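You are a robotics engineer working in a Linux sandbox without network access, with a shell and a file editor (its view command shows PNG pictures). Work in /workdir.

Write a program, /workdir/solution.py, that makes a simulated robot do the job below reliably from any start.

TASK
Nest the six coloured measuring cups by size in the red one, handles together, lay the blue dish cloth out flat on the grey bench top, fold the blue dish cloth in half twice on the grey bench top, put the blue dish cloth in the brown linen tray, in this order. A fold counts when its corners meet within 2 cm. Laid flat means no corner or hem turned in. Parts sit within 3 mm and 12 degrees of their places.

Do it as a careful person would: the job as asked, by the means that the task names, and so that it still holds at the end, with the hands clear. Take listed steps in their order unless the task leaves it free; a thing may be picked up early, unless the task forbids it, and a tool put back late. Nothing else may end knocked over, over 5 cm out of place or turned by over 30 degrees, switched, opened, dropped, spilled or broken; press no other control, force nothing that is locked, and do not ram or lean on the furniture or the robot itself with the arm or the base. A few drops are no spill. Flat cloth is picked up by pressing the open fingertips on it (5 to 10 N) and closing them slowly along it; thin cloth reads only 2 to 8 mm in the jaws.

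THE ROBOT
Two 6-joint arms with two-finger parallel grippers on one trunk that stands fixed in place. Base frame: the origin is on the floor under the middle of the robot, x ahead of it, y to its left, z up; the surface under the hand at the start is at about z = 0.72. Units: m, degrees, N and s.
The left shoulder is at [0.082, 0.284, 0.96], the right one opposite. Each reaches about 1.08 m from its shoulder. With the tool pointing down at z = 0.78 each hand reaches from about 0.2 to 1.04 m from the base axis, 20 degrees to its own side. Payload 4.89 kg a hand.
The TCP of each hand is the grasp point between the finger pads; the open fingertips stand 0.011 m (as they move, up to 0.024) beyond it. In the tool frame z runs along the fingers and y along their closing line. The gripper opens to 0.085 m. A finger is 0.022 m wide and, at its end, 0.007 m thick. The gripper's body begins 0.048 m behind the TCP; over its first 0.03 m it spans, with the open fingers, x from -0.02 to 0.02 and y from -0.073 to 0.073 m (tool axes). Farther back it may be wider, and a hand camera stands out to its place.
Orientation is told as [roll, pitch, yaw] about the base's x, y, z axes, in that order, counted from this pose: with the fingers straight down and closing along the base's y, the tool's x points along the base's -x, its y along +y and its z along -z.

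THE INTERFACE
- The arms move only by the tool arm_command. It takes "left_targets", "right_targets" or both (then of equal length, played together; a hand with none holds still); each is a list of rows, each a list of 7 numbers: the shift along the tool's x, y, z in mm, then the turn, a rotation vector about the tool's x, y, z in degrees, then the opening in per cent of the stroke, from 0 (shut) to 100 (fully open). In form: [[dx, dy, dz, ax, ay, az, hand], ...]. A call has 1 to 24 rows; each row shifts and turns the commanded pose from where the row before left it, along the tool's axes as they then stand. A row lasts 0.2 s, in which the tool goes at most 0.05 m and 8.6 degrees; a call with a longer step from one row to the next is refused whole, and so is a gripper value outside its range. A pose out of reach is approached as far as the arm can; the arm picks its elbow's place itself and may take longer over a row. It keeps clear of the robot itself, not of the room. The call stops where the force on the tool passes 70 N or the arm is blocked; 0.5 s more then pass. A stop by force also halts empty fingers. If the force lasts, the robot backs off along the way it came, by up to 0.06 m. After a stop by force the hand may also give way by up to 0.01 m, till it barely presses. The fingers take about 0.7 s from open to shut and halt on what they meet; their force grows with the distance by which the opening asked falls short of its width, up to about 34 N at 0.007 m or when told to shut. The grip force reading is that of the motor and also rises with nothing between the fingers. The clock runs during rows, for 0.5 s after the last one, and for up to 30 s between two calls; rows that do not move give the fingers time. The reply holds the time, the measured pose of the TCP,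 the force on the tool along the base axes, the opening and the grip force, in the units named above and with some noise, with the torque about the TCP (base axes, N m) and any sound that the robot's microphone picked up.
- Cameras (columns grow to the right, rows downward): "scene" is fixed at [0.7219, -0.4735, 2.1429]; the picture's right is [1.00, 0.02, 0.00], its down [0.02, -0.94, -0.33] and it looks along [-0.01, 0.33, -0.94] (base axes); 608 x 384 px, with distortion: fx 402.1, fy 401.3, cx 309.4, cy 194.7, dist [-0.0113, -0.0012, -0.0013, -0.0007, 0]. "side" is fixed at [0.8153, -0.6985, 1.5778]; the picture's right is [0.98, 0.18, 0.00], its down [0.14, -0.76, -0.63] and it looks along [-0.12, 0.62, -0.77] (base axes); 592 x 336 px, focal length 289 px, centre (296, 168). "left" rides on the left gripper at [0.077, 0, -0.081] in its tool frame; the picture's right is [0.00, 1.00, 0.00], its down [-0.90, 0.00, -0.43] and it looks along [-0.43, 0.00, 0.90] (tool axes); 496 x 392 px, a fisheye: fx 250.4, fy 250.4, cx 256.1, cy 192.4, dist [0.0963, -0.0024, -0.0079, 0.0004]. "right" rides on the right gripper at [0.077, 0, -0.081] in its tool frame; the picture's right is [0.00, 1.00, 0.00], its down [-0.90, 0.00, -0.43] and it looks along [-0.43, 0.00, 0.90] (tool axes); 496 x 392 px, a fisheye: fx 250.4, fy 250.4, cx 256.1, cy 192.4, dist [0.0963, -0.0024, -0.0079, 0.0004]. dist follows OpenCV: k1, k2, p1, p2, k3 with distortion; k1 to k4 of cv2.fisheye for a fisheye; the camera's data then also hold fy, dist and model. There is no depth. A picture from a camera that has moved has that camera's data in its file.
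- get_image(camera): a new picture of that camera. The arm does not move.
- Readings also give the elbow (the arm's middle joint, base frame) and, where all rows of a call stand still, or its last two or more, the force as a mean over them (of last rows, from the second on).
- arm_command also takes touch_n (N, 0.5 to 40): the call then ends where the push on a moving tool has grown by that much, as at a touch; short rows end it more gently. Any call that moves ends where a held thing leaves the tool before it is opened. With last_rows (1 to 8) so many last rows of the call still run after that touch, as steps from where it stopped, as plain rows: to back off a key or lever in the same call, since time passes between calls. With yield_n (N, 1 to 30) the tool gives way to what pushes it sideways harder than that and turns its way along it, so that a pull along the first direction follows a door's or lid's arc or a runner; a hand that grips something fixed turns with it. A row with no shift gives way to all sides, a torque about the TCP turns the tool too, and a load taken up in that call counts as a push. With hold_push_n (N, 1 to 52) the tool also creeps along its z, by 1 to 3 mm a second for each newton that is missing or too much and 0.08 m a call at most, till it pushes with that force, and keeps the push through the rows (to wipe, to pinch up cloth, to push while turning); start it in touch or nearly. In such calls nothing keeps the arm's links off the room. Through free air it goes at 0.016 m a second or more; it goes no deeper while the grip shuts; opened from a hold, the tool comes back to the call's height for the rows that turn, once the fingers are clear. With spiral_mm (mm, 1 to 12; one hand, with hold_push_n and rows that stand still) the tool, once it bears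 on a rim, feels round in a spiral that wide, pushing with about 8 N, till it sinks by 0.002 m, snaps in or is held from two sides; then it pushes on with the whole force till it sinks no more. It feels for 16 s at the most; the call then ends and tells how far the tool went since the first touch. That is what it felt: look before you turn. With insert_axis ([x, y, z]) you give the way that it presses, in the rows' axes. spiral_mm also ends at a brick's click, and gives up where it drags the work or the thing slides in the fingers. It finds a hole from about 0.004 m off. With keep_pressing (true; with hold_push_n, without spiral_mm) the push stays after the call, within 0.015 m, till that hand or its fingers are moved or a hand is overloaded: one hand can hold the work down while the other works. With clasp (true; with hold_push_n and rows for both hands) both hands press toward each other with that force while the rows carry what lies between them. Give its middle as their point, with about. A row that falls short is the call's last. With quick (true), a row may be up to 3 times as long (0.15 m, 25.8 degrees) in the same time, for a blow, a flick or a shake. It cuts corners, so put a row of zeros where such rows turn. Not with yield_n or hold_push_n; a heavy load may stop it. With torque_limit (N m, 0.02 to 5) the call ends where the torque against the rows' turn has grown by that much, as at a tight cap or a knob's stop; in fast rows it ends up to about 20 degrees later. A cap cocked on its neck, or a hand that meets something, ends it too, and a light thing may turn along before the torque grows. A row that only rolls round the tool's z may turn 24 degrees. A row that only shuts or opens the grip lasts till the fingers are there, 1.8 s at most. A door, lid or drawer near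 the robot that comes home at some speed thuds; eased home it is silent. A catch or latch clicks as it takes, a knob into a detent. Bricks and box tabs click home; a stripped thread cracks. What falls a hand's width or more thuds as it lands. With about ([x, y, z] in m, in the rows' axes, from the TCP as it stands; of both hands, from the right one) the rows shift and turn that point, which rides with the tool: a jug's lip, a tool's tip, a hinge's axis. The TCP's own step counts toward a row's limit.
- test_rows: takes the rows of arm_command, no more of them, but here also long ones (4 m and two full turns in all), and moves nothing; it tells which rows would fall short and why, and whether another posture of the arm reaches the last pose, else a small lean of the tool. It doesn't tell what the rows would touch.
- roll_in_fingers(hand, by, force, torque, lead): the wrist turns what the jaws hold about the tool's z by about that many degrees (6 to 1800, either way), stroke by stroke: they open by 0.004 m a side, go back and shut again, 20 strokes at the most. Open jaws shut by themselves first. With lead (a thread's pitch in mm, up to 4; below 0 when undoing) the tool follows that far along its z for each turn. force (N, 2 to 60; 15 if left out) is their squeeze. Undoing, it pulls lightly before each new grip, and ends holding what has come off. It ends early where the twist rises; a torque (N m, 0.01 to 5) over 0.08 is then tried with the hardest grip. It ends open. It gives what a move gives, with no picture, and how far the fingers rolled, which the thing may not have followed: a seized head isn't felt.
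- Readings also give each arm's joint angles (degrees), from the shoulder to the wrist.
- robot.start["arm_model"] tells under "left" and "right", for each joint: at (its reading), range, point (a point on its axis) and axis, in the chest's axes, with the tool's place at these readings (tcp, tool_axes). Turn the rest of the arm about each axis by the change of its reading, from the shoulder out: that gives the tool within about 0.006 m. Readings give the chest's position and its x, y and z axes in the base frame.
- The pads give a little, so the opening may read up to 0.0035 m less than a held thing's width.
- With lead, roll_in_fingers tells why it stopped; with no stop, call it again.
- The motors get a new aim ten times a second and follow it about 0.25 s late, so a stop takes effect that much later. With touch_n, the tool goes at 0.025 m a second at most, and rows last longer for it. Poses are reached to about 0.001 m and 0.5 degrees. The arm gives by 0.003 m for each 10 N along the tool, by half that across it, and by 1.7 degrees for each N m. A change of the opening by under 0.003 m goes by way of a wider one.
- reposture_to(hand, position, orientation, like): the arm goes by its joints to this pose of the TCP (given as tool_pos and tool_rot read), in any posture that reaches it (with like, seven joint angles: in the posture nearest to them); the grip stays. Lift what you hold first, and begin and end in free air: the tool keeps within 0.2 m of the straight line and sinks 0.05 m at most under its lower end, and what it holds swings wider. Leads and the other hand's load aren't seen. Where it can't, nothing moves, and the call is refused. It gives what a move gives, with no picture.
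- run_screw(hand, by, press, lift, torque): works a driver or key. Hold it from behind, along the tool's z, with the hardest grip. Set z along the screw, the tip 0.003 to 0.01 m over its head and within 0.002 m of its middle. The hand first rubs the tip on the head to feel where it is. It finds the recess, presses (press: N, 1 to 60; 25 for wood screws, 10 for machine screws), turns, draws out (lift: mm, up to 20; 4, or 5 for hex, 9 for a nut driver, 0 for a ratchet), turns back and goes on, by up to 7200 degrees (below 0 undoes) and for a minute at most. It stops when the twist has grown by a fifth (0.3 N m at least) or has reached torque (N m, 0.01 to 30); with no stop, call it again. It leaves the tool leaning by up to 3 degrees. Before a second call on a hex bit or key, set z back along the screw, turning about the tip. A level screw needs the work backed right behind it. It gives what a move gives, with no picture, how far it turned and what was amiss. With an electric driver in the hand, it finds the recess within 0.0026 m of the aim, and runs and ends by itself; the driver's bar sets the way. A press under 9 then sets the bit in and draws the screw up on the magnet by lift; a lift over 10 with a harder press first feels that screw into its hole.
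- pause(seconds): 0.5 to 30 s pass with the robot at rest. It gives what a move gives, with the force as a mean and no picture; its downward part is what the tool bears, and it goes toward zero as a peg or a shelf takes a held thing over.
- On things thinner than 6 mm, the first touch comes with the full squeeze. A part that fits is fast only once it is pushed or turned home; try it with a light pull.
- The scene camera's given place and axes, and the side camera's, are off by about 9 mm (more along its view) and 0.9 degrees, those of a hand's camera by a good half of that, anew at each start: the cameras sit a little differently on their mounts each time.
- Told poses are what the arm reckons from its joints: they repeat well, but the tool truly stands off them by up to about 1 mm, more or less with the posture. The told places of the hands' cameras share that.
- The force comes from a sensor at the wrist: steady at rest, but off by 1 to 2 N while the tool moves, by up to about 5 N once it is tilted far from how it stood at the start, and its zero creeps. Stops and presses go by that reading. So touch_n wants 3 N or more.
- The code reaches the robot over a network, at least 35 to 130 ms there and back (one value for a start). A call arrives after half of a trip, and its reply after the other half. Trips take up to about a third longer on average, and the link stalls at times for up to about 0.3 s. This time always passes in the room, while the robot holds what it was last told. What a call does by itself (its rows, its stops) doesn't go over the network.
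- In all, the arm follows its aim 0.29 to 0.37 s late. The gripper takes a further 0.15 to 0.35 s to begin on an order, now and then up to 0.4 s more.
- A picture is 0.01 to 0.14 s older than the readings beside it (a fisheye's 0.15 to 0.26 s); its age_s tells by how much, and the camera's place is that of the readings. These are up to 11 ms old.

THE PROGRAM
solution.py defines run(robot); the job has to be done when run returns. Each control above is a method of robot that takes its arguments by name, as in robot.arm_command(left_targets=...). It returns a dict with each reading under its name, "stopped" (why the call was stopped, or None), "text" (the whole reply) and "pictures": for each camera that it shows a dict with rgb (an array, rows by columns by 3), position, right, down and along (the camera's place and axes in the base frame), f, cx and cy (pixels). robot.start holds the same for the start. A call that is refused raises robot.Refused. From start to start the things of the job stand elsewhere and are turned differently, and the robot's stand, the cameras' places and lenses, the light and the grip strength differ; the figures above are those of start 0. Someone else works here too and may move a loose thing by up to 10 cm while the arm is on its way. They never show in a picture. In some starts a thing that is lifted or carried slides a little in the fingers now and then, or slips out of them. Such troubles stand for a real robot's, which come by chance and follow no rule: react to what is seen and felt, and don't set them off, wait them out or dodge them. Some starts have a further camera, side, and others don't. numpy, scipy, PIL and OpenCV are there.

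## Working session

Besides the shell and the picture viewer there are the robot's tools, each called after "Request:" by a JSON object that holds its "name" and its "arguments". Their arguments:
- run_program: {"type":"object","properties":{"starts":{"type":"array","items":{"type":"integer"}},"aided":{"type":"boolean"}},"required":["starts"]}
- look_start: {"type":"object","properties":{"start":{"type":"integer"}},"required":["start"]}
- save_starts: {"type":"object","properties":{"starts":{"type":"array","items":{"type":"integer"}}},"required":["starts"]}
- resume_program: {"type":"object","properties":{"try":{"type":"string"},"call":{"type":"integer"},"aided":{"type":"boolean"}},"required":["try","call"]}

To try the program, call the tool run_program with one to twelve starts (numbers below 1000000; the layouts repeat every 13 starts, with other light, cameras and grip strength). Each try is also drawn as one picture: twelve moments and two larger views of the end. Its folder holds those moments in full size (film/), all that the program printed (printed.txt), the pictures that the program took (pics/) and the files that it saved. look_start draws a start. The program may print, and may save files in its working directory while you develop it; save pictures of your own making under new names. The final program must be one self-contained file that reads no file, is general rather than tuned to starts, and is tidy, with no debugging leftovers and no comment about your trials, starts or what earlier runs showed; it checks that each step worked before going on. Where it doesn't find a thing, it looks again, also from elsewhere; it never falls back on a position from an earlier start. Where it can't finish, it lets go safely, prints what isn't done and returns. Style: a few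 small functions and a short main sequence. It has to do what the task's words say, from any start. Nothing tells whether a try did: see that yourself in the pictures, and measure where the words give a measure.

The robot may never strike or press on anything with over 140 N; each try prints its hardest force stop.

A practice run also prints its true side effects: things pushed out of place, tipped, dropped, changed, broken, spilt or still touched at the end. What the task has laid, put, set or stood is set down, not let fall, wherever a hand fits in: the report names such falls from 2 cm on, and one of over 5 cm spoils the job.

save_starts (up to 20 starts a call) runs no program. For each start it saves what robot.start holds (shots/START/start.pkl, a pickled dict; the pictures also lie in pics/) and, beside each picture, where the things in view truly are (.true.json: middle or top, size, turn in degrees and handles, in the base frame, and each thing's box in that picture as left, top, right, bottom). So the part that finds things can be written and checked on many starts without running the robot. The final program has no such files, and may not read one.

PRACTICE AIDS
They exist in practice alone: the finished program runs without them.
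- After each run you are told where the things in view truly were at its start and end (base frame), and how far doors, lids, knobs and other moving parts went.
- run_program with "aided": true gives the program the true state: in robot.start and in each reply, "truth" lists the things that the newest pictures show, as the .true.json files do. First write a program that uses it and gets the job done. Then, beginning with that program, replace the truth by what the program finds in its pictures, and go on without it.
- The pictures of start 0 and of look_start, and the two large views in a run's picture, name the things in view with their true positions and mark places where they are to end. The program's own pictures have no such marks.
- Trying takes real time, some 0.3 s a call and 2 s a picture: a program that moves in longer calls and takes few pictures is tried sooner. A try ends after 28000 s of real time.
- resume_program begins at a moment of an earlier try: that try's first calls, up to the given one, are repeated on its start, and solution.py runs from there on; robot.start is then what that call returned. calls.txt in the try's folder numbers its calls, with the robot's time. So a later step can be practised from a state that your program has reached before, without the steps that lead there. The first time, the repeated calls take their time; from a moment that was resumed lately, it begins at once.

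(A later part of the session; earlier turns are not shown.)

```bash
cd /workdir && ls && wc -l src/*.py && cat mk.sh
```

```text
an.py
bites.py
closeups.py
corners.py
crop.py
data.py
e1.py
e2.py
earset.pkl
earset.py
eartest.py
ed.py
fl.sh
holds.py
laid1.py
lay.py
layers.py
lib0.py
lint.py
loadlog.py
logsheet.py
mk.sh
mock.py
old
orient.py
ph.sh
pics
row.py
runs
sheet.py
shots
sm.sh
solution.py
src
st.sh
stacks.py
stackset.pkl
stackset.py
start0
svset.pkl
svset.py
svtest.py
t10.py
t11.py
t12.py
t13.py
t14.py
t15.py
t16.py
t17.py
t18.py
t19.py
t2.py
t20.py
t21.py
t22.py
t23.py
t3.py
t4.py
t5.py
t6.py
t7.py
t8.py
t9.py
t_cup.py
tips.pkl
tipset.py
tipshow.py
tiptest.py
tops.py
trays.py
tuck.py
tuck2.py
view
zoom.py
   153 src/base.py
   103 src/bench.py
    65 src/calib.py
    51 src/cam.py
   253 src/cloth_do.py
   197 src/cloth_see.py
   319 src/cup_do.py
   198 src/cup_see.py
   192 src/dbg.py
    10 src/expA.py
    19 src/expB.py
    21 src/expC.py
    17 src/expD.py
    29 src/expE.py
    30 src/expF.py
    15 src/expG.py
    52 src/expH.py
     6 src/expI.py
    18 src/expJ.py
    14 src/expK.py
    27 src/expL.py
     8 src/expM.py
    29 src/expN.py
    26 src/expO.py
    10 src/expP.py
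    15 src/expQ.py
    16 src/expR.py
    32 src/exph.py
    41 src/eyes.py
   133 src/flat.py
   243 src/fold.py
    36 src/main.py
    59 src/reach.py
  2437 total
#!/bin/bash
# mk.sh extra files...  -> solution.py ; lib0.py
cd /workdir
CORE="src/base.py src/cam.py src/reach.py src/calib.py src/eyes.py src/cup_see.py src/bench.py src/cup_do.py src/cloth_see.py src/cloth_do.py src/fold.py src/flat.py"
cat $CORE > lib0.py
cat $CORE "$@" > solution.py
python -c "import ast;ast.parse(open('solution.py').read())"
python lint.py
```

```bash
cd /workdir && cat src/main.py src/fold.py
```

```text
STEPS = ("nest the cups", "lay the cloth out flat", "fold it twice", "put it in the tray")


def do_job(rig):
    """Does the steps in their order, and tells after each how many stand done."""
    bench = Bench(rig)
    nest_cups(rig, bench)
    picky = True
    for _ in range(7):
        try:
            yield 1
            corners = lay_flat(rig, bench)
            yield 2
            square, kind = fold_twice(rig, bench, corners, picky)
            yield 3
            put_in_tray(rig, bench, square, kind)
            yield 4
            return
        except Spoilt as why:
            print(f"Once more, since {why}.")
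            picky = not isinstance(why, Doubled)
            haul(rig, bench)
    raise Stuck("the cloth keeps coming undone")


def run(robot):
    rig, done = Rig(robot), 0
    try:
        for done in do_job(rig):
            pass
    except (Stuck, robot.Refused) as why:
        print(f"Stopped, since {why}. Not done: {', '.join(STEPS[done:])}.")
    let_go(rig)
    rig.move({h: [(PARK[h], down(), None)] for h in HANDS})


Box = namedtuple("Box", "middle yaw depth width filled")
BITE_LEAN, LEAN = 30, 40               # of the hands when they bite a hem, and when they lay it down
CREASE_OVER = 0.031                    # how far the folded cloth's crease is slid over the edge; any farther, and it would droop
OVERHANG, TAB = 0.026, 0.025           # how far a hem is slid over the bench's edge, and how deep the jaws take it
HEM_SPAN, STRIP_SPAN = 0.265, 0.108    # between the hands on an end of the open cloth, and of the cloth folded once
FOLDED = 0.158                         # the length of the cloth's blue part once it is folded in half
ONE_LAYER = 0.00225                    # the most that the jaws read on a single layer
PRESS_GAP = 0.018                      # fingers that press stay apart: shut ones would catch the cloth between their pads
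TOW_HEIGHT, TRAIL = 0.085, 0.09        # of the hand that tows the folded cloth, and how far behind it the cloth's end drags


def outline_box(top, near=0.0):
    """The least rectangle round the cloth: its depth lies along the heading yaw, which is within 45 degrees of near."""
    yaw = near + wrap(4 * (cv2.minAreaRect(top.body[:, :2].astype(np.float32))[2] - near)) / 4
    spots = top.body @ turn(UP, yaw)
    low, high = np.percentile(spots, [0.1, 99.9], axis=0)
    depth, width, _ = high - low + CELL
    return Box(turn(UP, yaw) @ (low + high) / 2, yaw, depth, width, top.area / (depth * width))


def after_slide(corners, start, by, end):
    """The corners once the cloth has been turned that far about the point start, and that has been slid to end."""
    return [c._replace(pos=turn(UP, by) @ level(c.pos - start) + end, hems=c.hems @ turn(UP, -by)) for c in corners]


def end_of(corners):
    """The middle and the yaw of an end of the cloth, by its left and right corner or, once folded, by its right one."""
    if len(corners) == 2:
        return (corners[0].pos + corners[1].pos) / 2, bearing(corners[0].pos - corners[1].pos) - 90
    yaw = wrap(4 * bearing(corners[0].hems[0])) / 4
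    return corners[0].pos + (STRIP_SPAN / 2 + 0.03) * heading(yaw + 90), yaw


def slide(rig, points):
    """Presses on the cloth at the first waypoint and slides it through the others."""
    come_down(rig, points[0])
    rig.move({h: STILL * 7 + [(p[h][0] + 0.006 * UP, *p[h][1:]) for p in points[1:]] + STILL for h in points[0]},
             step=0.011, spin=5, hold_push_n=7)
    rig.move({h: [shifted(rig, h, 0.1 * UP)] for h in points[0]})


def slide_end(rig, middle, yaw, goal, inset, span=HEM_SPAN, facing=IN):
    """Slides the cloth with both hands, pressing that far ahead of the middle of one end, till this lies square at the goal."""
    turn_in(rig, middle + inset * heading(yaw), yaw, facing, PRESS_GAP)
    slide(rig, [pair(point + inset * heading(way), way, span, facing, gap=PRESS_GAP)
                for point, way in ((middle, yaw), (goal, 0))])


def slide_folded(rig, places, gap=STROKE, height=0.004):
    """Presses on the folded cloth with the right hand at the first of these places and yaws, and slides it through the others."""
    slide(rig, [{"right": reached("right", level(place) + (BENCH_Z + height) * UP, down(yaw), gap)} for place, yaw in places])


def jaws_first(path):
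    """The same waypoints, a row each, with the openings asked one row earlier: the fingers follow later than the arm."""
    return [(*now[:2], coming[2]) for now, coming in zip(path[:1] + path, path + path[-1:])] + STILL * 2


def bite(rig, hem, yaw, span, facing, lean, hands=HANDS, deeper=0.0):
    """Lifts the overhanging hem on the lower fingers, so that it lies along their pads, and shuts the jaws on it."""
    def at(depth, height, gap=0.08):
        across = np.cos(np.radians(lean)) * heading(yaw) + np.sin(np.radians(lean)) * UP
        return pair(level(hem) + depth * heading(yaw) + (BENCH_Z + height) * UP + gap / 2 * across, yaw, span, facing, lean, gap)

    rig.move(together([at(0.05, 0.18), at(-0.016, 0.06), *[at(-0.016, -0.029)] * 2], hands))
    rig.move(together([at(0.012 + deeper, -0.029)], hands), step=0.008)
    path = [at(deeper + np.interp(gap, [0.028, 0.06], [0.024, 0.012]), np.interp(gap, [0.028, 0.08], [0.014, -0.029]), gap)
            for gap in np.linspace(0.08, 0, 21)]
    rig.move({h: jaws_first(points) for h, points in together(path, hands).items()})
    return holding(rig) == list(hands)


def slip_out(rig, back):
    """Opens the leaning hands with their lower fingers kept in place, and draws them out from under the cloth."""
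    paths = {}
    for h in holding(rig):
        across = rig.rot(h)[:, 1] * np.sign(rig.rot(h)[2, 1])
        paths[h] = jaws_first([(rig.pos(h) + gap / 2 * across, None, gap) for gap in np.linspace(0.005, 0.04, 8)])
        paths[h] += [shifted(rig, h, 0.02 * across + shift) for shift in (back, 1.2 * back + 0.09 * UP)]
    rig.move(paths, step=0.012)


def drooping_corner(rig, bench, corner, end, length):
    """Where a corner that overhangs would lie if it were flat: that far from the other end of its side."""
    side = unit(level(end.pos - (see_corner(rig, bench, corner) or corner).pos))
    across = np.sign(corner.hems[:, 1].sum()) * np.cross(UP, side)
    return corner._replace(pos=end.pos - length * side, hems=np.array([side, across]))


def hang_over(rig, bench, near, far, span, facing):
    """Slides the cloth till its near end overhangs the bench's edge; gives the near and the far corners there."""
    lengths, goal = [np.linalg.norm(a.pos - b.pos) for a, b in zip(near, far)], bench.at(bench.edge - OVERHANG)
    for _ in range(5):
        if near[0].pos[0] < bench.edge:
            far = [see_corner(rig, bench, corner) for corner in far]
            if None in far:
                break
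            near = [drooping_corner(rig, bench, *side) for side in zip(near, far, lengths)]
        middle, yaw = end_of(near)
        if all(abs(corner.pos[0] - goal[0]) < 0.005 for corner in near) and abs(yaw) < 4:
            return near, far
        slide_end(rig, middle, yaw, goal, 0.06 if middle[0] > goal[0] - 0.003 else SIDE - 0.06, span, facing)
        near, far = after_slide(near, middle, -yaw, goal), after_slide(far, middle, -yaw, goal)
    raise Spoilt("the cloth can't be brought over the bench's edge")


def take_end(rig, middle, yaw, span, facing):
    """Bites the overhanging end with both hands, lifts it and draws its hem straight; gives the hands' distance."""
    turn_in(rig, middle + 0.1 * heading(0), 0, facing, 0.065)
    if not (bite(rig, middle, yaw, span, facing, BITE_LEAN)
            and carry(rig, [pair(middle + 0.06 * heading(yaw) + 0.05 * UP, yaw, span, facing, BITE_LEAN)], 0.02)):
        raise Spoilt("the cloth's end isn't in both hands")
    return pull_taut(rig, span, 1.075 * span, 0.003)


def lay_over(rig, bench, span):
    """Lets the open cloth hang from its bitten hem and lays it out with its other face up."""
    path = [(0.07, 0.2, 10), (0.05, 0.37, 0), (-0.04, 0.36, 0), (-0.04, 0.27, 0), (0.11, 0.18, -15),
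            (0.24, 0.06, -LEAN), *[(0.29, 0.011, -LEAN)] * 3]
    if not carry(rig, [pair(bench.at(bench.edge + x, height), 0, span, IN, lean) for x, height, lean in path], 0.03):
        raise Spoilt("the cloth has slipped from a hand")
    slip_out(rig, 0.04 * heading(0) + 0.01 * UP)


def fold(rig, bench, near, far, span, facing, beyond=0.0, picky=False):
    """Lays the cloth's near end on the far corners, or that little beyond them; gives the corners where they then lie."""
    near, far = hang_over(rig, bench, near, far, span, facing)
    middle, yaw = end_of(near)
    span = take_end(rig, middle, yaw, span, facing)
    if picky and max(map(rig.width, HANDS)) > ONE_LAYER:
        lay_over(rig, bench, span)
        raise Doubled("the hem has rolled over in the jaws")
    if not carry(rig, [pair(middle + x * heading(yaw) + height * UP, yaw, span, facing, lean)
                       for x, height, lean in [(0.1, 0.16, 0), *[(0.18, 0.15, -22)] * 3]], 0.02):
        raise Spoilt("the cloth has slipped from a hand")
    far = [closer_corner(rig.view(hand), corner._replace(pos=corner.pos - 0.015 * heading(yaw)))
           for hand, corner in zip(HANDS[-len(far):], far)]
    if None in far:
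        raise Spoilt("the far corners don't show")
    middle, yaw = end_of(far)
    path = [(0.1, 0.125, -30), (0.05, 0.085, -LEAN), (0.015, 0.045, -LEAN), *[(0, 0.011, -LEAN)] * 3]
    if not carry(rig, [pair(middle + (beyond - TAB - x) * heading(yaw) + height * UP, yaw, span, facing, lean)
                       for x, height, lean in path], 0.012):
        raise Spoilt("the cloth has slipped from a hand")
    slip_out(rig, 0.04 * heading(yaw) + 0.01 * UP)
    laid = [see_corner(rig, bench, corner, neat=True) for corner in far]
    if None in laid or max(np.linalg.norm(a.pos - b.pos) for a, b in zip(laid, far)) > 0.012 + beyond / 2:
        raise Spoilt("the corners of a fold don't meet")
    return laid


def folded_box(rig, bench, aim, width, near=0.0):
    """The outline of the cloth, which has to be that of a tidy fold of this width."""
    top = see_cloth(rig, bench, aim)
    box = outline_box(top, near)
    if not (-0.022 < box.depth - FOLDED < 0.03 and -0.022 < box.width - width < 0.025 and box.filled > 0.85):
        raise Spoilt("the folded cloth is out of shape")
    return box


def fold_twice(rig, bench, ring, picky):
    """Folds the flat cloth in half, turns it, and folds it in half again; gives its outline's box and the kind of its top hem."""
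    ring = sorted(ring, key=lambda corner: corner.pos[0])
    near, far = (sorted(end, key=lambda corner: -corner.pos[1]) for end in (ring[:2], ring[2:]))
    corners = fold(rig, bench, near, far, HEM_SPAN, IN, picky=picky)
    folded_box(rig, bench, bench.at(bench.edge + 0.2), SIDE)
    middle, yaw = end_of(corners)
    middle, goal = middle - SIDE / 4 * heading(yaw), bench.at(bench.edge + SIDE / 2 - OVERHANG + 0.004)
    slide_folded(rig, [(middle, yaw), (bench.at(middle[0]), yaw), (bench.at(middle[0]), -92), (goal, -92)])
    far, near = after_slide(corners, middle, -90 - yaw, goal)
    # The outer layer has the longer way round the second crease, which only squeezes flat in the jaws if it has enough length.
    fold(rig, bench, [near], [far], STRIP_SPAN, OUT, 0.007)
    return folded_box(rig, bench, bench.at(bench.edge + 0.2), FOLDED), near.kind


def onset(offsets):
    """Where the cloth begins, by the offsets of its points; a few stray ones don't count."""
    if len(offsets) < 500:
        raise Spoilt("the cloth isn't where it was")
    return np.percentile(offsets, 0.4)


def near_side(rig, square):
    """The middle of the folded cloth's near side, from straight above it."""
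    ahead = heading(square.yaw)
    side = square.middle - square.depth / 2 * ahead
    body = quarter_points(rig.look("right", side, 0.27), box_corners(square)[1])
    along, across, _ = ((body - side) @ turn(UP, square.yaw)).T
    return side + onset(along[np.abs(across) < 0.05]) * ahead


def take_folded(rig, bench, square):
    """Presses the folded cloth's crease flat, slides it over the bench's edge and bites it; gives the middle of its open end."""
    side, crease = near_side(rig, square), np.array([bench.edge - CREASE_OVER, bench.board[1] - 0.145, BENCH_Z])
    slide_folded(rig, [(side + 0.016 * heading(square.yaw), square.yaw)], PRESS_GAP, 0.008)
    slide_folded(rig, [(place + SIDE / 4 * heading(yaw), yaw) for place, yaw in ((side, square.yaw), (crease, 0))])
    rig.move({"right": [pair(crease + [0.1, 0, 0.25], 0, 0, IN, gap=0.065)["right"]]})
    if not bite(rig, crease, 0, 0, IN, LEAN, ["right"], CREASE_OVER - 0.022):
        raise Spoilt("the folded cloth isn't in the hand")
    return crease + (SIDE / 2 + 0.004) * heading(0)


def towing_path(tray, start):
    """The waypoints of the hand that swings the folded cloth round its end at start, and tows it in an arc into the tray."""
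    way = bearing(tray.middle - start)
    way += wrap(4 * (tray.yaw - way)) / 4
    chord = level(tray.middle - start) - 0.17 * heading(way)
    bend = wrap(way - bearing(chord))
    ends = [(start, yaw) for yaw in np.arange(-180, way - 2 * bend, 10)]
    ends += [(start + turn(UP, bend * (t - 1)) @ chord * t * np.sinc(bend * t / 180) / np.sinc(bend / 180), way - 2 * bend * (1 - t))
             for t in np.linspace(0, 1, 16)]
    places = [(end + TRAIL * heading(yaw) + TOW_HEIGHT * UP, yaw) for end, yaw in ends]
    places.insert(0, (start - 0.118 * heading(0) + 0.05 * UP, -180))
    places += [(level(tray.middle) + x * heading(way) + (BENCH_Z + height) * UP, way)
               for x, height in ((0, TOW_HEIGHT), (0.028, 0.06), *[(0.042, 0.017)] * 3)]
    return [pair(place, yaw + 180, 0, IN, LEAN) for place, yaw in places], way


def fanned_out(rig, square, kind):
    """How far any layer reaches beyond the top one at the corners. The top one's stripes tell where its hem of that kind lies."""
    corner = box_corners(square._replace(middle=square.middle + 0.009 * UP))[0]
    view = rig.look("right", corner.pos + 0.02 * corner.hems.sum(axis=0), 0.25)
    offsets = (quarter_points(view, corner) - corner.pos) @ corner.hems.T
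    end = onset(offsets[offsets[:, 1] < 0.04, 0])
    across, shifts = np.arange(0.04, 0.11, 0.001), np.arange(-0.005, 0.034, 0.001)
    blue = value_at(blueness(view.rgb), view.pixels(corner.pos + np.outer(end + across, corner.hems[0]) + 0.03 * corner.hems[1]))
    return min(shifts, key=lambda shift: np.sum((weave(0.03, across - shift, kind) - blue) ** 2))


def put_in_tray(rig, bench, square, kind):
    """Tows the folded cloth over the tray's rim and lays it inside. Its end stays on the ground, which keeps its layers together."""
    end = take_folded(rig, bench, square)
    path, way = towing_path(bench.tray, end)
    if not carry(rig, path, 0.012, ["right"]):
        raise Spoilt("the folded cloth has slipped from the hand")
    slip_out(rig, 0.022 * heading(way) + 0.035 * UP)
    square = folded_box(rig, bench, bench.tray.middle, FOLDED, way)
    if np.abs((square.middle - bench.tray.middle) @ turn(UP, way))[:2].max() > 0.028:
        raise Spoilt("the folded cloth lies on the tray's rim")
    if fanned_out(rig, square, kind) > 0.0175:
        raise Spoilt("the corners have come apart on the way to the tray")
```

```bash
cd /workdir && cat src/base.py src/cam.py src/reach.py src/calib.py src/eyes.py
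```

```text
import functools
import itertools
import re
from collections import namedtuple

import cv2
import numpy as np
from scipy import ndimage
from scipy.spatial.transform import Rotation as Rot

HANDS = ("left", "right")
OUTWARD = {"left": 1.0, "right": -1.0}
DOWN = np.diag([-1.0, 1.0, -1.0])      # tool axes with the fingers straight down
UP = np.array([0.0, 0.0, 1.0])
STROKE = 0.085
STILL = [(None, None, None)]          # a waypoint that keeps position, axes and gap


class Stuck(Exception):
    """A step can't be finished."""


class Spoilt(Stuck):
    """A step with the cloth went wrong, so that it has to be laid out anew."""


class Doubled(Spoilt):
    """A hem has rolled over as the jaws took it."""


def unit(v):
    v = np.asarray(v, float)
    return v / max(np.linalg.norm(v), 1e-12)


def wrap(deg):
    return (deg + 180.0) % 360.0 - 180.0


def turn(axis, deg):
    return Rot.from_rotvec(unit(axis) * np.radians(deg)).as_matrix()


def down(yaw=0.0, pitch=0.0, roll=0.0):
    """Tool axes for an orientation told as the robot tells it."""
    return Rot.from_euler("xyz", [roll, pitch, yaw], degrees=True).as_matrix() @ DOWN


def tip_reach(gap):
    """How far the fingertips stand beyond the TCP at this opening."""
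    sine = 0.651 - (STROKE - gap) / 0.1143
    return 0.011 + 0.05715 * (np.sqrt(1 - sine ** 2) - 0.759)


def solve(misfit, x, soft, prior=None, rounds=4):
    """Robust least squares from x on; a prior is (expected values, weights). Also gives the misfit left."""
    expected, weights = prior or (x, np.full(len(x), 1e-3))
    for _ in range(rounds):
        left = misfit(x)
        slopes = np.stack([(misfit(x + d) - left) / 1e-5 for d in np.eye(len(x)) * 1e-5], axis=1)
        trust = 1 / (1 + (left / soft) ** 2)
        normal = slopes.T @ (slopes * trust[:, None]) + np.diag(weights ** 2)
        x = x - np.linalg.solve(normal, slopes.T @ (trust * left) + weights ** 2 * (x - expected))
    return x, misfit(x)


def heading(deg):
    return np.array([np.cos(np.radians(deg)), np.sin(np.radians(deg)), 0.0])


def bearing(v):
    return np.degrees(np.arctan2(v[1], v[0]))


def level(v):
    return np.array([v[0], v[1], 0.0])


def swing_twist(start, end):
    """The turn between two tool orientations: a tilt of the tool's z (rotation vector), then a roll (degrees)."""
    relative = start.T @ end
    axis = np.cross(UP, relative[:, 2])
    swing = unit(axis) * np.arctan2(np.linalg.norm(axis), relative[2, 2])
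    return swing, bearing((Rot.from_rotvec(-swing).as_matrix() @ relative)[:, 0])


class Arms:
    """Moves of both hands to poses in the base frame."""

    def __init__(self, robot):
        self.robot = robot
        self.now = robot.start
        self.gap = {h: min(self.now[h + "_finger_gap"], STROKE) for h in HANDS}

    def pos(self, hand):
        return np.array(self.now[hand + "_tool_pos"], float)

    def rot(self, hand):
        roll, pitch, yaw = self.now[hand + "_tool_rot"]
        return down(yaw, pitch, roll)

    def force(self, hand):
        return np.array(self.now.get(hand + "_mean force", self.now[hand + "_force"]), float)

    def width(self, hand):
        return self.now[hand + "_finger_gap"]

    def rows(self, paths, step, spin):
        """Rows that take each hand through its (position, axes, gap) waypoints, in step, and the waypoint of each row."""
        state = {h: (self.pos(h), self.rot(h), self.gap[h]) for h in paths}
        rows, marks = {h: [] for h in paths}, []
        for k in range(max(len(path) for path in paths.values())):
            legs, count = {}, 1
            for h, path in paths.items():
                p0, r0, _ = state[h]
                state[h] = [old if new is None else new for old, new in zip(state[h], (path[k:] + STILL)[0])]
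                p1, r1, gap = state[h]
                swing, twist = swing_twist(r0, r1)
                twist += 360 * round((wrist_roll(h, p0, r0) - wrist_roll(h, p1, r1) - twist) / 360)
                legs[h] = (np.subtract(p1, p0), r0, swing, twist, gap)
                count = max(count, int(np.ceil(max(np.linalg.norm(legs[h][0]) / step,
                                                   np.hypot(np.degrees(np.linalg.norm(swing)), twist) / spin))))
            for h, (shift, r0, swing, twist, gap) in legs.items():
                axes = [r0 @ Rot.from_rotvec(swing * t).as_matrix() @ turn(UP, twist * t)
                        for t in np.linspace(0, 1, count + 1)]
                for a, b in zip(axes, axes[1:]):
                    row = [*(a.T @ shift * 1000 / count), *Rot.from_matrix(a.T @ b).as_rotvec(degrees=True),
                           np.clip(gap / STROKE * 100, 0, 100)]
                    rows[h].append([round(float(v), 4) for v in row])
            marks += [k] * count
        return rows, marks

    def move(self, paths, step=0.045, spin=8.4, **options):
        """Plays the waypoints; returns why the robot stopped, or None. What leaves an opening hand is no reason to stop."""
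        rows, marks = self.rows(paths, step, spin)
        for first in range(0, len(marks), 24):
            part = {h: r[first:first + 24] for h, r in rows.items()}
            self.now = self.robot.arm_command(**{h + "_targets": r for h, r in part.items()}, **options)
            self.gap.update({h: r[-1][6] / 100 * STROKE for h, r in part.items()})
            left = re.search(r"row (\d+) \((\w+) hand\): the held thing left", self.now["stopped"] or "")
            if left and self.gap.get(left[2], 0) > 0.001:
                done = marks[min(first + max(int(left[1]) - 1, 0), len(marks) - 1)]
                return self.move({h: path[done:] or STILL for h, path in paths.items()}, step, spin, **options)
            if self.now["stopped"]:
                break
        return self.now["stopped"]

    def go(self, hand, pos=None, rot=None, gap=None, **options):
        return self.move({hand: [(pos, rot, gap)]}, **options)

    def picture(self, camera):
        self.shot = self.robot.get_image(camera=camera)
        return self.shot["pictures"][camera]


class View:
    """One picture with its camera."""

    def __init__(self, picture):
        self.rgb = np.asarray(picture["rgb"])
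        self.pos = np.array(picture["position"], float)
        axes = np.array([picture["right"], picture["down"], picture["along"]], float).T
        self.axes = Rot.from_matrix(axes).as_matrix()
        self.focal = np.array([picture["f"], picture.get("fy", picture["f"])], float)
        self.centre = np.array([picture["cx"], picture["cy"]], float)
        self.dist = np.array(picture.get("dist", np.zeros(5)), float)
        self.fisheye = picture.get("model") == "fisheye"

    def pixels(self, points):
        """Where points of the base frame show in the picture."""
        q = (np.asarray(points, float) - self.pos) @ self.axes
        k = self.dist
        if self.fisheye:
            r = np.maximum(np.hypot(q[..., 0], q[..., 1]), 1e-9)
            t = np.minimum(np.arctan2(r, q[..., 2]), 1.45)
            t2 = t * t
            flat = q[..., :2] * (t * (1 + t2 * (k[0] + t2 * (k[1] + t2 * (k[2] + t2 * k[3])))) / r)[..., None]
        else:
            x, y = (q[..., i] / np.maximum(q[..., 2], 1e-3) for i in (0, 1))
            r2 = np.minimum(x * x + y * y, 2.5)
            gain = 1 + r2 * (k[0] + r2 * (k[1] + r2 * k[4]))
            flat = np.stack([x * gain + 2 * k[2] * x * y + k[3] * (r2 + 2 * x * x),
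                             y * gain + k[2] * (r2 + 2 * y * y) + 2 * k[3] * x * y], -1)
        return flat * self.focal + self.centre

    def rays(self, pixels):
        """Directions in the base frame of these pixels."""
        pixels = np.asarray(pixels, float)
        matrix = np.array([[self.focal[0], 0, self.centre[0]], [0, self.focal[1], self.centre[1]], [0, 0, 1]])
        undo = cv2.fisheye.undistortPoints if self.fisheye else cv2.undistortPoints
        flat = undo(pixels.reshape(-1, 1, 2), matrix, self.dist).reshape(-1, 2)
        q = np.c_[flat, np.ones(len(flat))]
        q /= np.linalg.norm(q, axis=1, keepdims=True)
        return (q @ self.axes.T).reshape(*pixels.shape[:-1], 3)

    def on_plane(self, pixels, z):
        """The points at height z that these pixels show."""
        rays = self.rays(pixels)
        return self.pos + rays * ((z - self.pos[2]) / np.minimum(rays[..., 2:], -1e-3))

    def sample(self, points, image=None):
        """The picture's values at a grid of points; black outside the picture."""
        uv = self.pixels(points).astype(np.float32)
        return cv2.remap(self.rgb if image is None else image, uv[..., 0], uv[..., 1], cv2.INTER_LINEAR)


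ARM_BASE = {"left": np.array([0.06, 0.42, 0.96]), "right": np.array([0.06, -0.42, 0.96])}
FULL_STRETCH = 0.805                   # shoulder to first wrist joint, elbow still a little bent
FULL_ROLL = 173.5                      # of the last joint, either way
HAND_BALLS = np.array([[0, 0.03, -0.01, 0.016], [0, -0.03, -0.01, 0.016], [0, 0.042, -0.055, 0.026],   # centre, radius
                       [0, -0.042, -0.055, 0.026], [0, 0, -0.11, 0.045], [0, 0, -0.175, 0.048],
                       [0, 0, -0.242, 0.07], [0.077, 0, -0.09, 0.032]])


def first_wrist(hand, pos, rot):
    """The first wrist joint seen from the shoulder, and the arm's heading, with the tool at this pose."""
    wrist = np.asarray(pos) - 0.242 * rot[:, 2] - ARM_BASE[hand]
    swing = np.degrees(np.arcsin(min(0.134 / np.hypot(*wrist[:2]), 1.0)))
    ahead = heading(bearing(wrist) + OUTWARD[hand] * swing)
    return wrist - 0.1 * unit(np.cross(rot[:, 2], np.cross(UP, ahead))), ahead


def stretch(hand, pos, rot):
    joint, ahead = first_wrist(hand, pos, rot)
    return np.hypot(joint @ ahead, joint[2])


def wrist_roll(hand, pos, rot):
    """The angle of the arm's last joint with the tool at this pose."""
    link = np.cross(rot[:, 2], np.cross(UP, first_wrist(hand, pos, rot)[1])) @ rot
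    return bearing(-link)


def reaches(hand, pos, rot):
    return stretch(hand, pos, rot) < FULL_STRETCH and abs(wrist_roll(hand, pos, rot)) < FULL_ROLL


def leaned(hand, pos, rot, axis=None, most=60):
    """The orientation nearest to rot, leaned outward (about axis, if given) as far as the arm needs to reach pos."""
    outward = np.cross(unit(level(np.asarray(pos) - ARM_BASE[hand])), UP)
    axis = outward if axis is None else axis * np.sign(axis @ outward)
    for angle in range(0, most + 1, 2):
        tilted = turn(axis, angle) @ rot
        if stretch(hand, pos, tilted) < FULL_STRETCH:
            break
    return tilted


def arm_balls(hand, pos, rot):
    """Balls (centre and radius) that cover the hand, the wrist and the forearm."""
    joint, ahead = first_wrist(hand, pos, rot)
    inline = (joint @ ahead) * ahead + joint[2] * UP
    span = np.linalg.norm(inline)
    along = (0.425 ** 2 - 0.392 ** 2 + span ** 2) / (2 * span)
    rise = unit(np.cross(inline, np.cross(UP, ahead))) * np.sqrt(max(0.425 ** 2 - along ** 2, 0))
    links = np.vstack([joint, np.linspace(inline, inline * along / span + rise, 6)]) + ARM_BASE[hand]
    return np.r_[np.c_[pos + HAND_BALLS[:, :3] @ rot.T, HAND_BALLS[:, 3]], np.c_[links, np.full(7, 0.065)]]


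def room_between(poses):
    """The least distance between the two arms at these tool poses."""
    a, b = (arm_balls(h, *poses[h][:2]) for h in HANDS)
    return np.min(np.linalg.norm(a[:, None, :3] - b[:, :3], axis=2) - a[:, 3:] - b[:, 3])


CAMERA_AT = np.array([0.077, 0.0, -0.081])
CAMERA_AXES = Rot.from_euler("xz", [-25.5, 90], degrees=True).as_matrix()
PAD_EDGES = [((11, 44.6, 8.9), (11, 48.6, 8.9), (0, 0, -1), 4),       # ends (mm, tool frame), inward, points
             ((6, 42.75, 11.1), (-6, 42.75, 11.1), (0, 1, 0), 6),
             ((-9.6, 42.6, 4), (-9.7, 42.6, -20), (1, 0, 0), 10),
             ((11, 50, 7.5), (11, 50, 5.5), (0, -1, 0), 3)]


def mounted(pos, rot, mount):
    """Place and axes of a hand camera for a tool pose and the camera's offset on its mount."""
    return pos + rot @ (CAMERA_AT + mount[:3]), rot @ Rot.from_rotvec(mount[3:]).as_matrix() @ CAMERA_AXES


def value_at(image, uv):
    return ndimage.map_coordinates(image, [uv[..., 1], uv[..., 0]], order=1, mode="nearest")


def pad_outline():
    """Points on the outline of the open finger pads, with the directions along it and into the pad."""
    points, along, inward = [], [], []
    for side in (np.array([1, 1, 1]), np.array([1, -1, 1])):
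        for a, b, inside, count in PAD_EDGES:
            points.append(np.linspace(a, b, count) * side / 1000)
            along.append(np.tile(unit(np.subtract(b, a)) * side, (count, 1)))
            inward.append(np.tile(inside * side, (count, 1)))
    return np.vstack(points), np.vstack(along), np.vstack(inward)


def edge_normals(view, points, along, inward):
    """Pixels of outline points, and the picture directions that lead outward across the outline."""
    uv = view.pixels(points)
    tangent = view.pixels(points + 1e-4 * along) - uv
    normal = tangent[:, ::-1] * [1, -1] / np.maximum(np.linalg.norm(tangent, axis=1, keepdims=True), 1e-12)
    inside = view.pixels(points + 1e-4 * inward) - uv
    return uv, -normal * np.sign(np.sum(normal * inside, axis=1, keepdims=True))


def find_mount(picture):
    """A hand camera's offset on its mount (shift, turn) from where the open fingers show, and the misfit."""
    view = View(picture)
    light = cv2.GaussianBlur(view.rgb.max(axis=2).astype(np.float32), (0, 0), 0.8)
    pads = pad_outline()

    def outline(mount):
        view.pos, view.axes = mounted(np.zeros(3), np.eye(3), mount)
        return edge_normals(view, *pads)

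    def contrast(mount):
        uv, normal = outline(mount)
        ratio = (value_at(light, uv + 2.5 * normal) + 5) / (value_at(light, uv - 2.5 * normal) + 5)
        return np.log(ratio).clip(-1, 0.7).sum()

    span = np.arange(-0.012, 0.0121, 0.0015)
    mount = max((np.array([x, y, 1.4 * z, 0, 0, 0]) for x in span for y in span for z in span[::2]), key=contrast)
    steps = np.arange(-4, 4.1, 0.25)
    for _ in range(4):
        uv, normal = outline(mount)
        slope = np.gradient(value_at(light, uv[:, None] + steps[:, None] * normal[:, None]), axis=1)
        slope = np.maximum(slope - 0.5 * slope.max(axis=1, keepdims=True), 1e-9)
        seen = uv + normal * (slope @ steps / slope.sum(axis=1))[:, None]
        mount, left = solve(lambda m: np.sum((outline(m)[0] - seen) * normal, axis=1), mount, 0.4,
                            prior=(np.zeros(6), np.repeat([80.0, 100.0], 3)))
    return mount, np.mean(np.abs(left))


PARK = {"left": np.array([0.52, 0.40, 1.0]), "right": np.array([0.52, -0.40, 1.0])}
SIGHT = np.array([-0.14, 0.0, 0.99])   # the middle of what a hand camera sees past its fingers, in tool axes


def other(hand):
    return HANDS[hand == "left"]


class Rig(Arms):
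    """The arms with their hand cameras."""

    def __init__(self, robot):
        super().__init__(robot)
        self.mount = {h: find_mount(robot.start["pictures"][h]) for h in HANDS}

    def view(self, hand):
        """A new picture of a hand's camera, placed by the best mount found so far."""
        picture = self.picture(hand)
        if self.mount[hand][1] > 0.22 and self.width(hand) > STROKE - 0.0003:
            self.mount[hand] = min(self.mount[hand], find_mount(picture), key=lambda found: found[1])
        view = View(picture)
        view.pos, view.axes = mounted(self.pos(hand), self.rot(hand), self.mount[hand][0])
        return view

    def look(self, hand, target, distance, yaw=0.0, park=True):
        """Looks at a point from as straight above as the arm reaches; the other hand gets out of the way."""
        axis = np.cross(unit(level(target - ARM_BASE[hand])), UP)
        roll = wrist_roll(hand, target, down(yaw))
        yaw -= np.sign(roll) * max(abs(roll) - FULL_ROLL + 20, 0)
        for lean in range(0, 50, 2):
            rot = turn(axis, lean) @ down(yaw) @ turn([0, 1, 0], 8)
            pos = target - rot @ (distance * SIGHT + CAMERA_AT)
            if reaches(hand, pos, rot):
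                break
        paths = {hand: [(pos, rot, None)] + STILL * 2}
        if park:
            paths[other(hand)] = [(PARK[other(hand)], down(), None)]
        self.move(paths)
        return self.view(hand)
```

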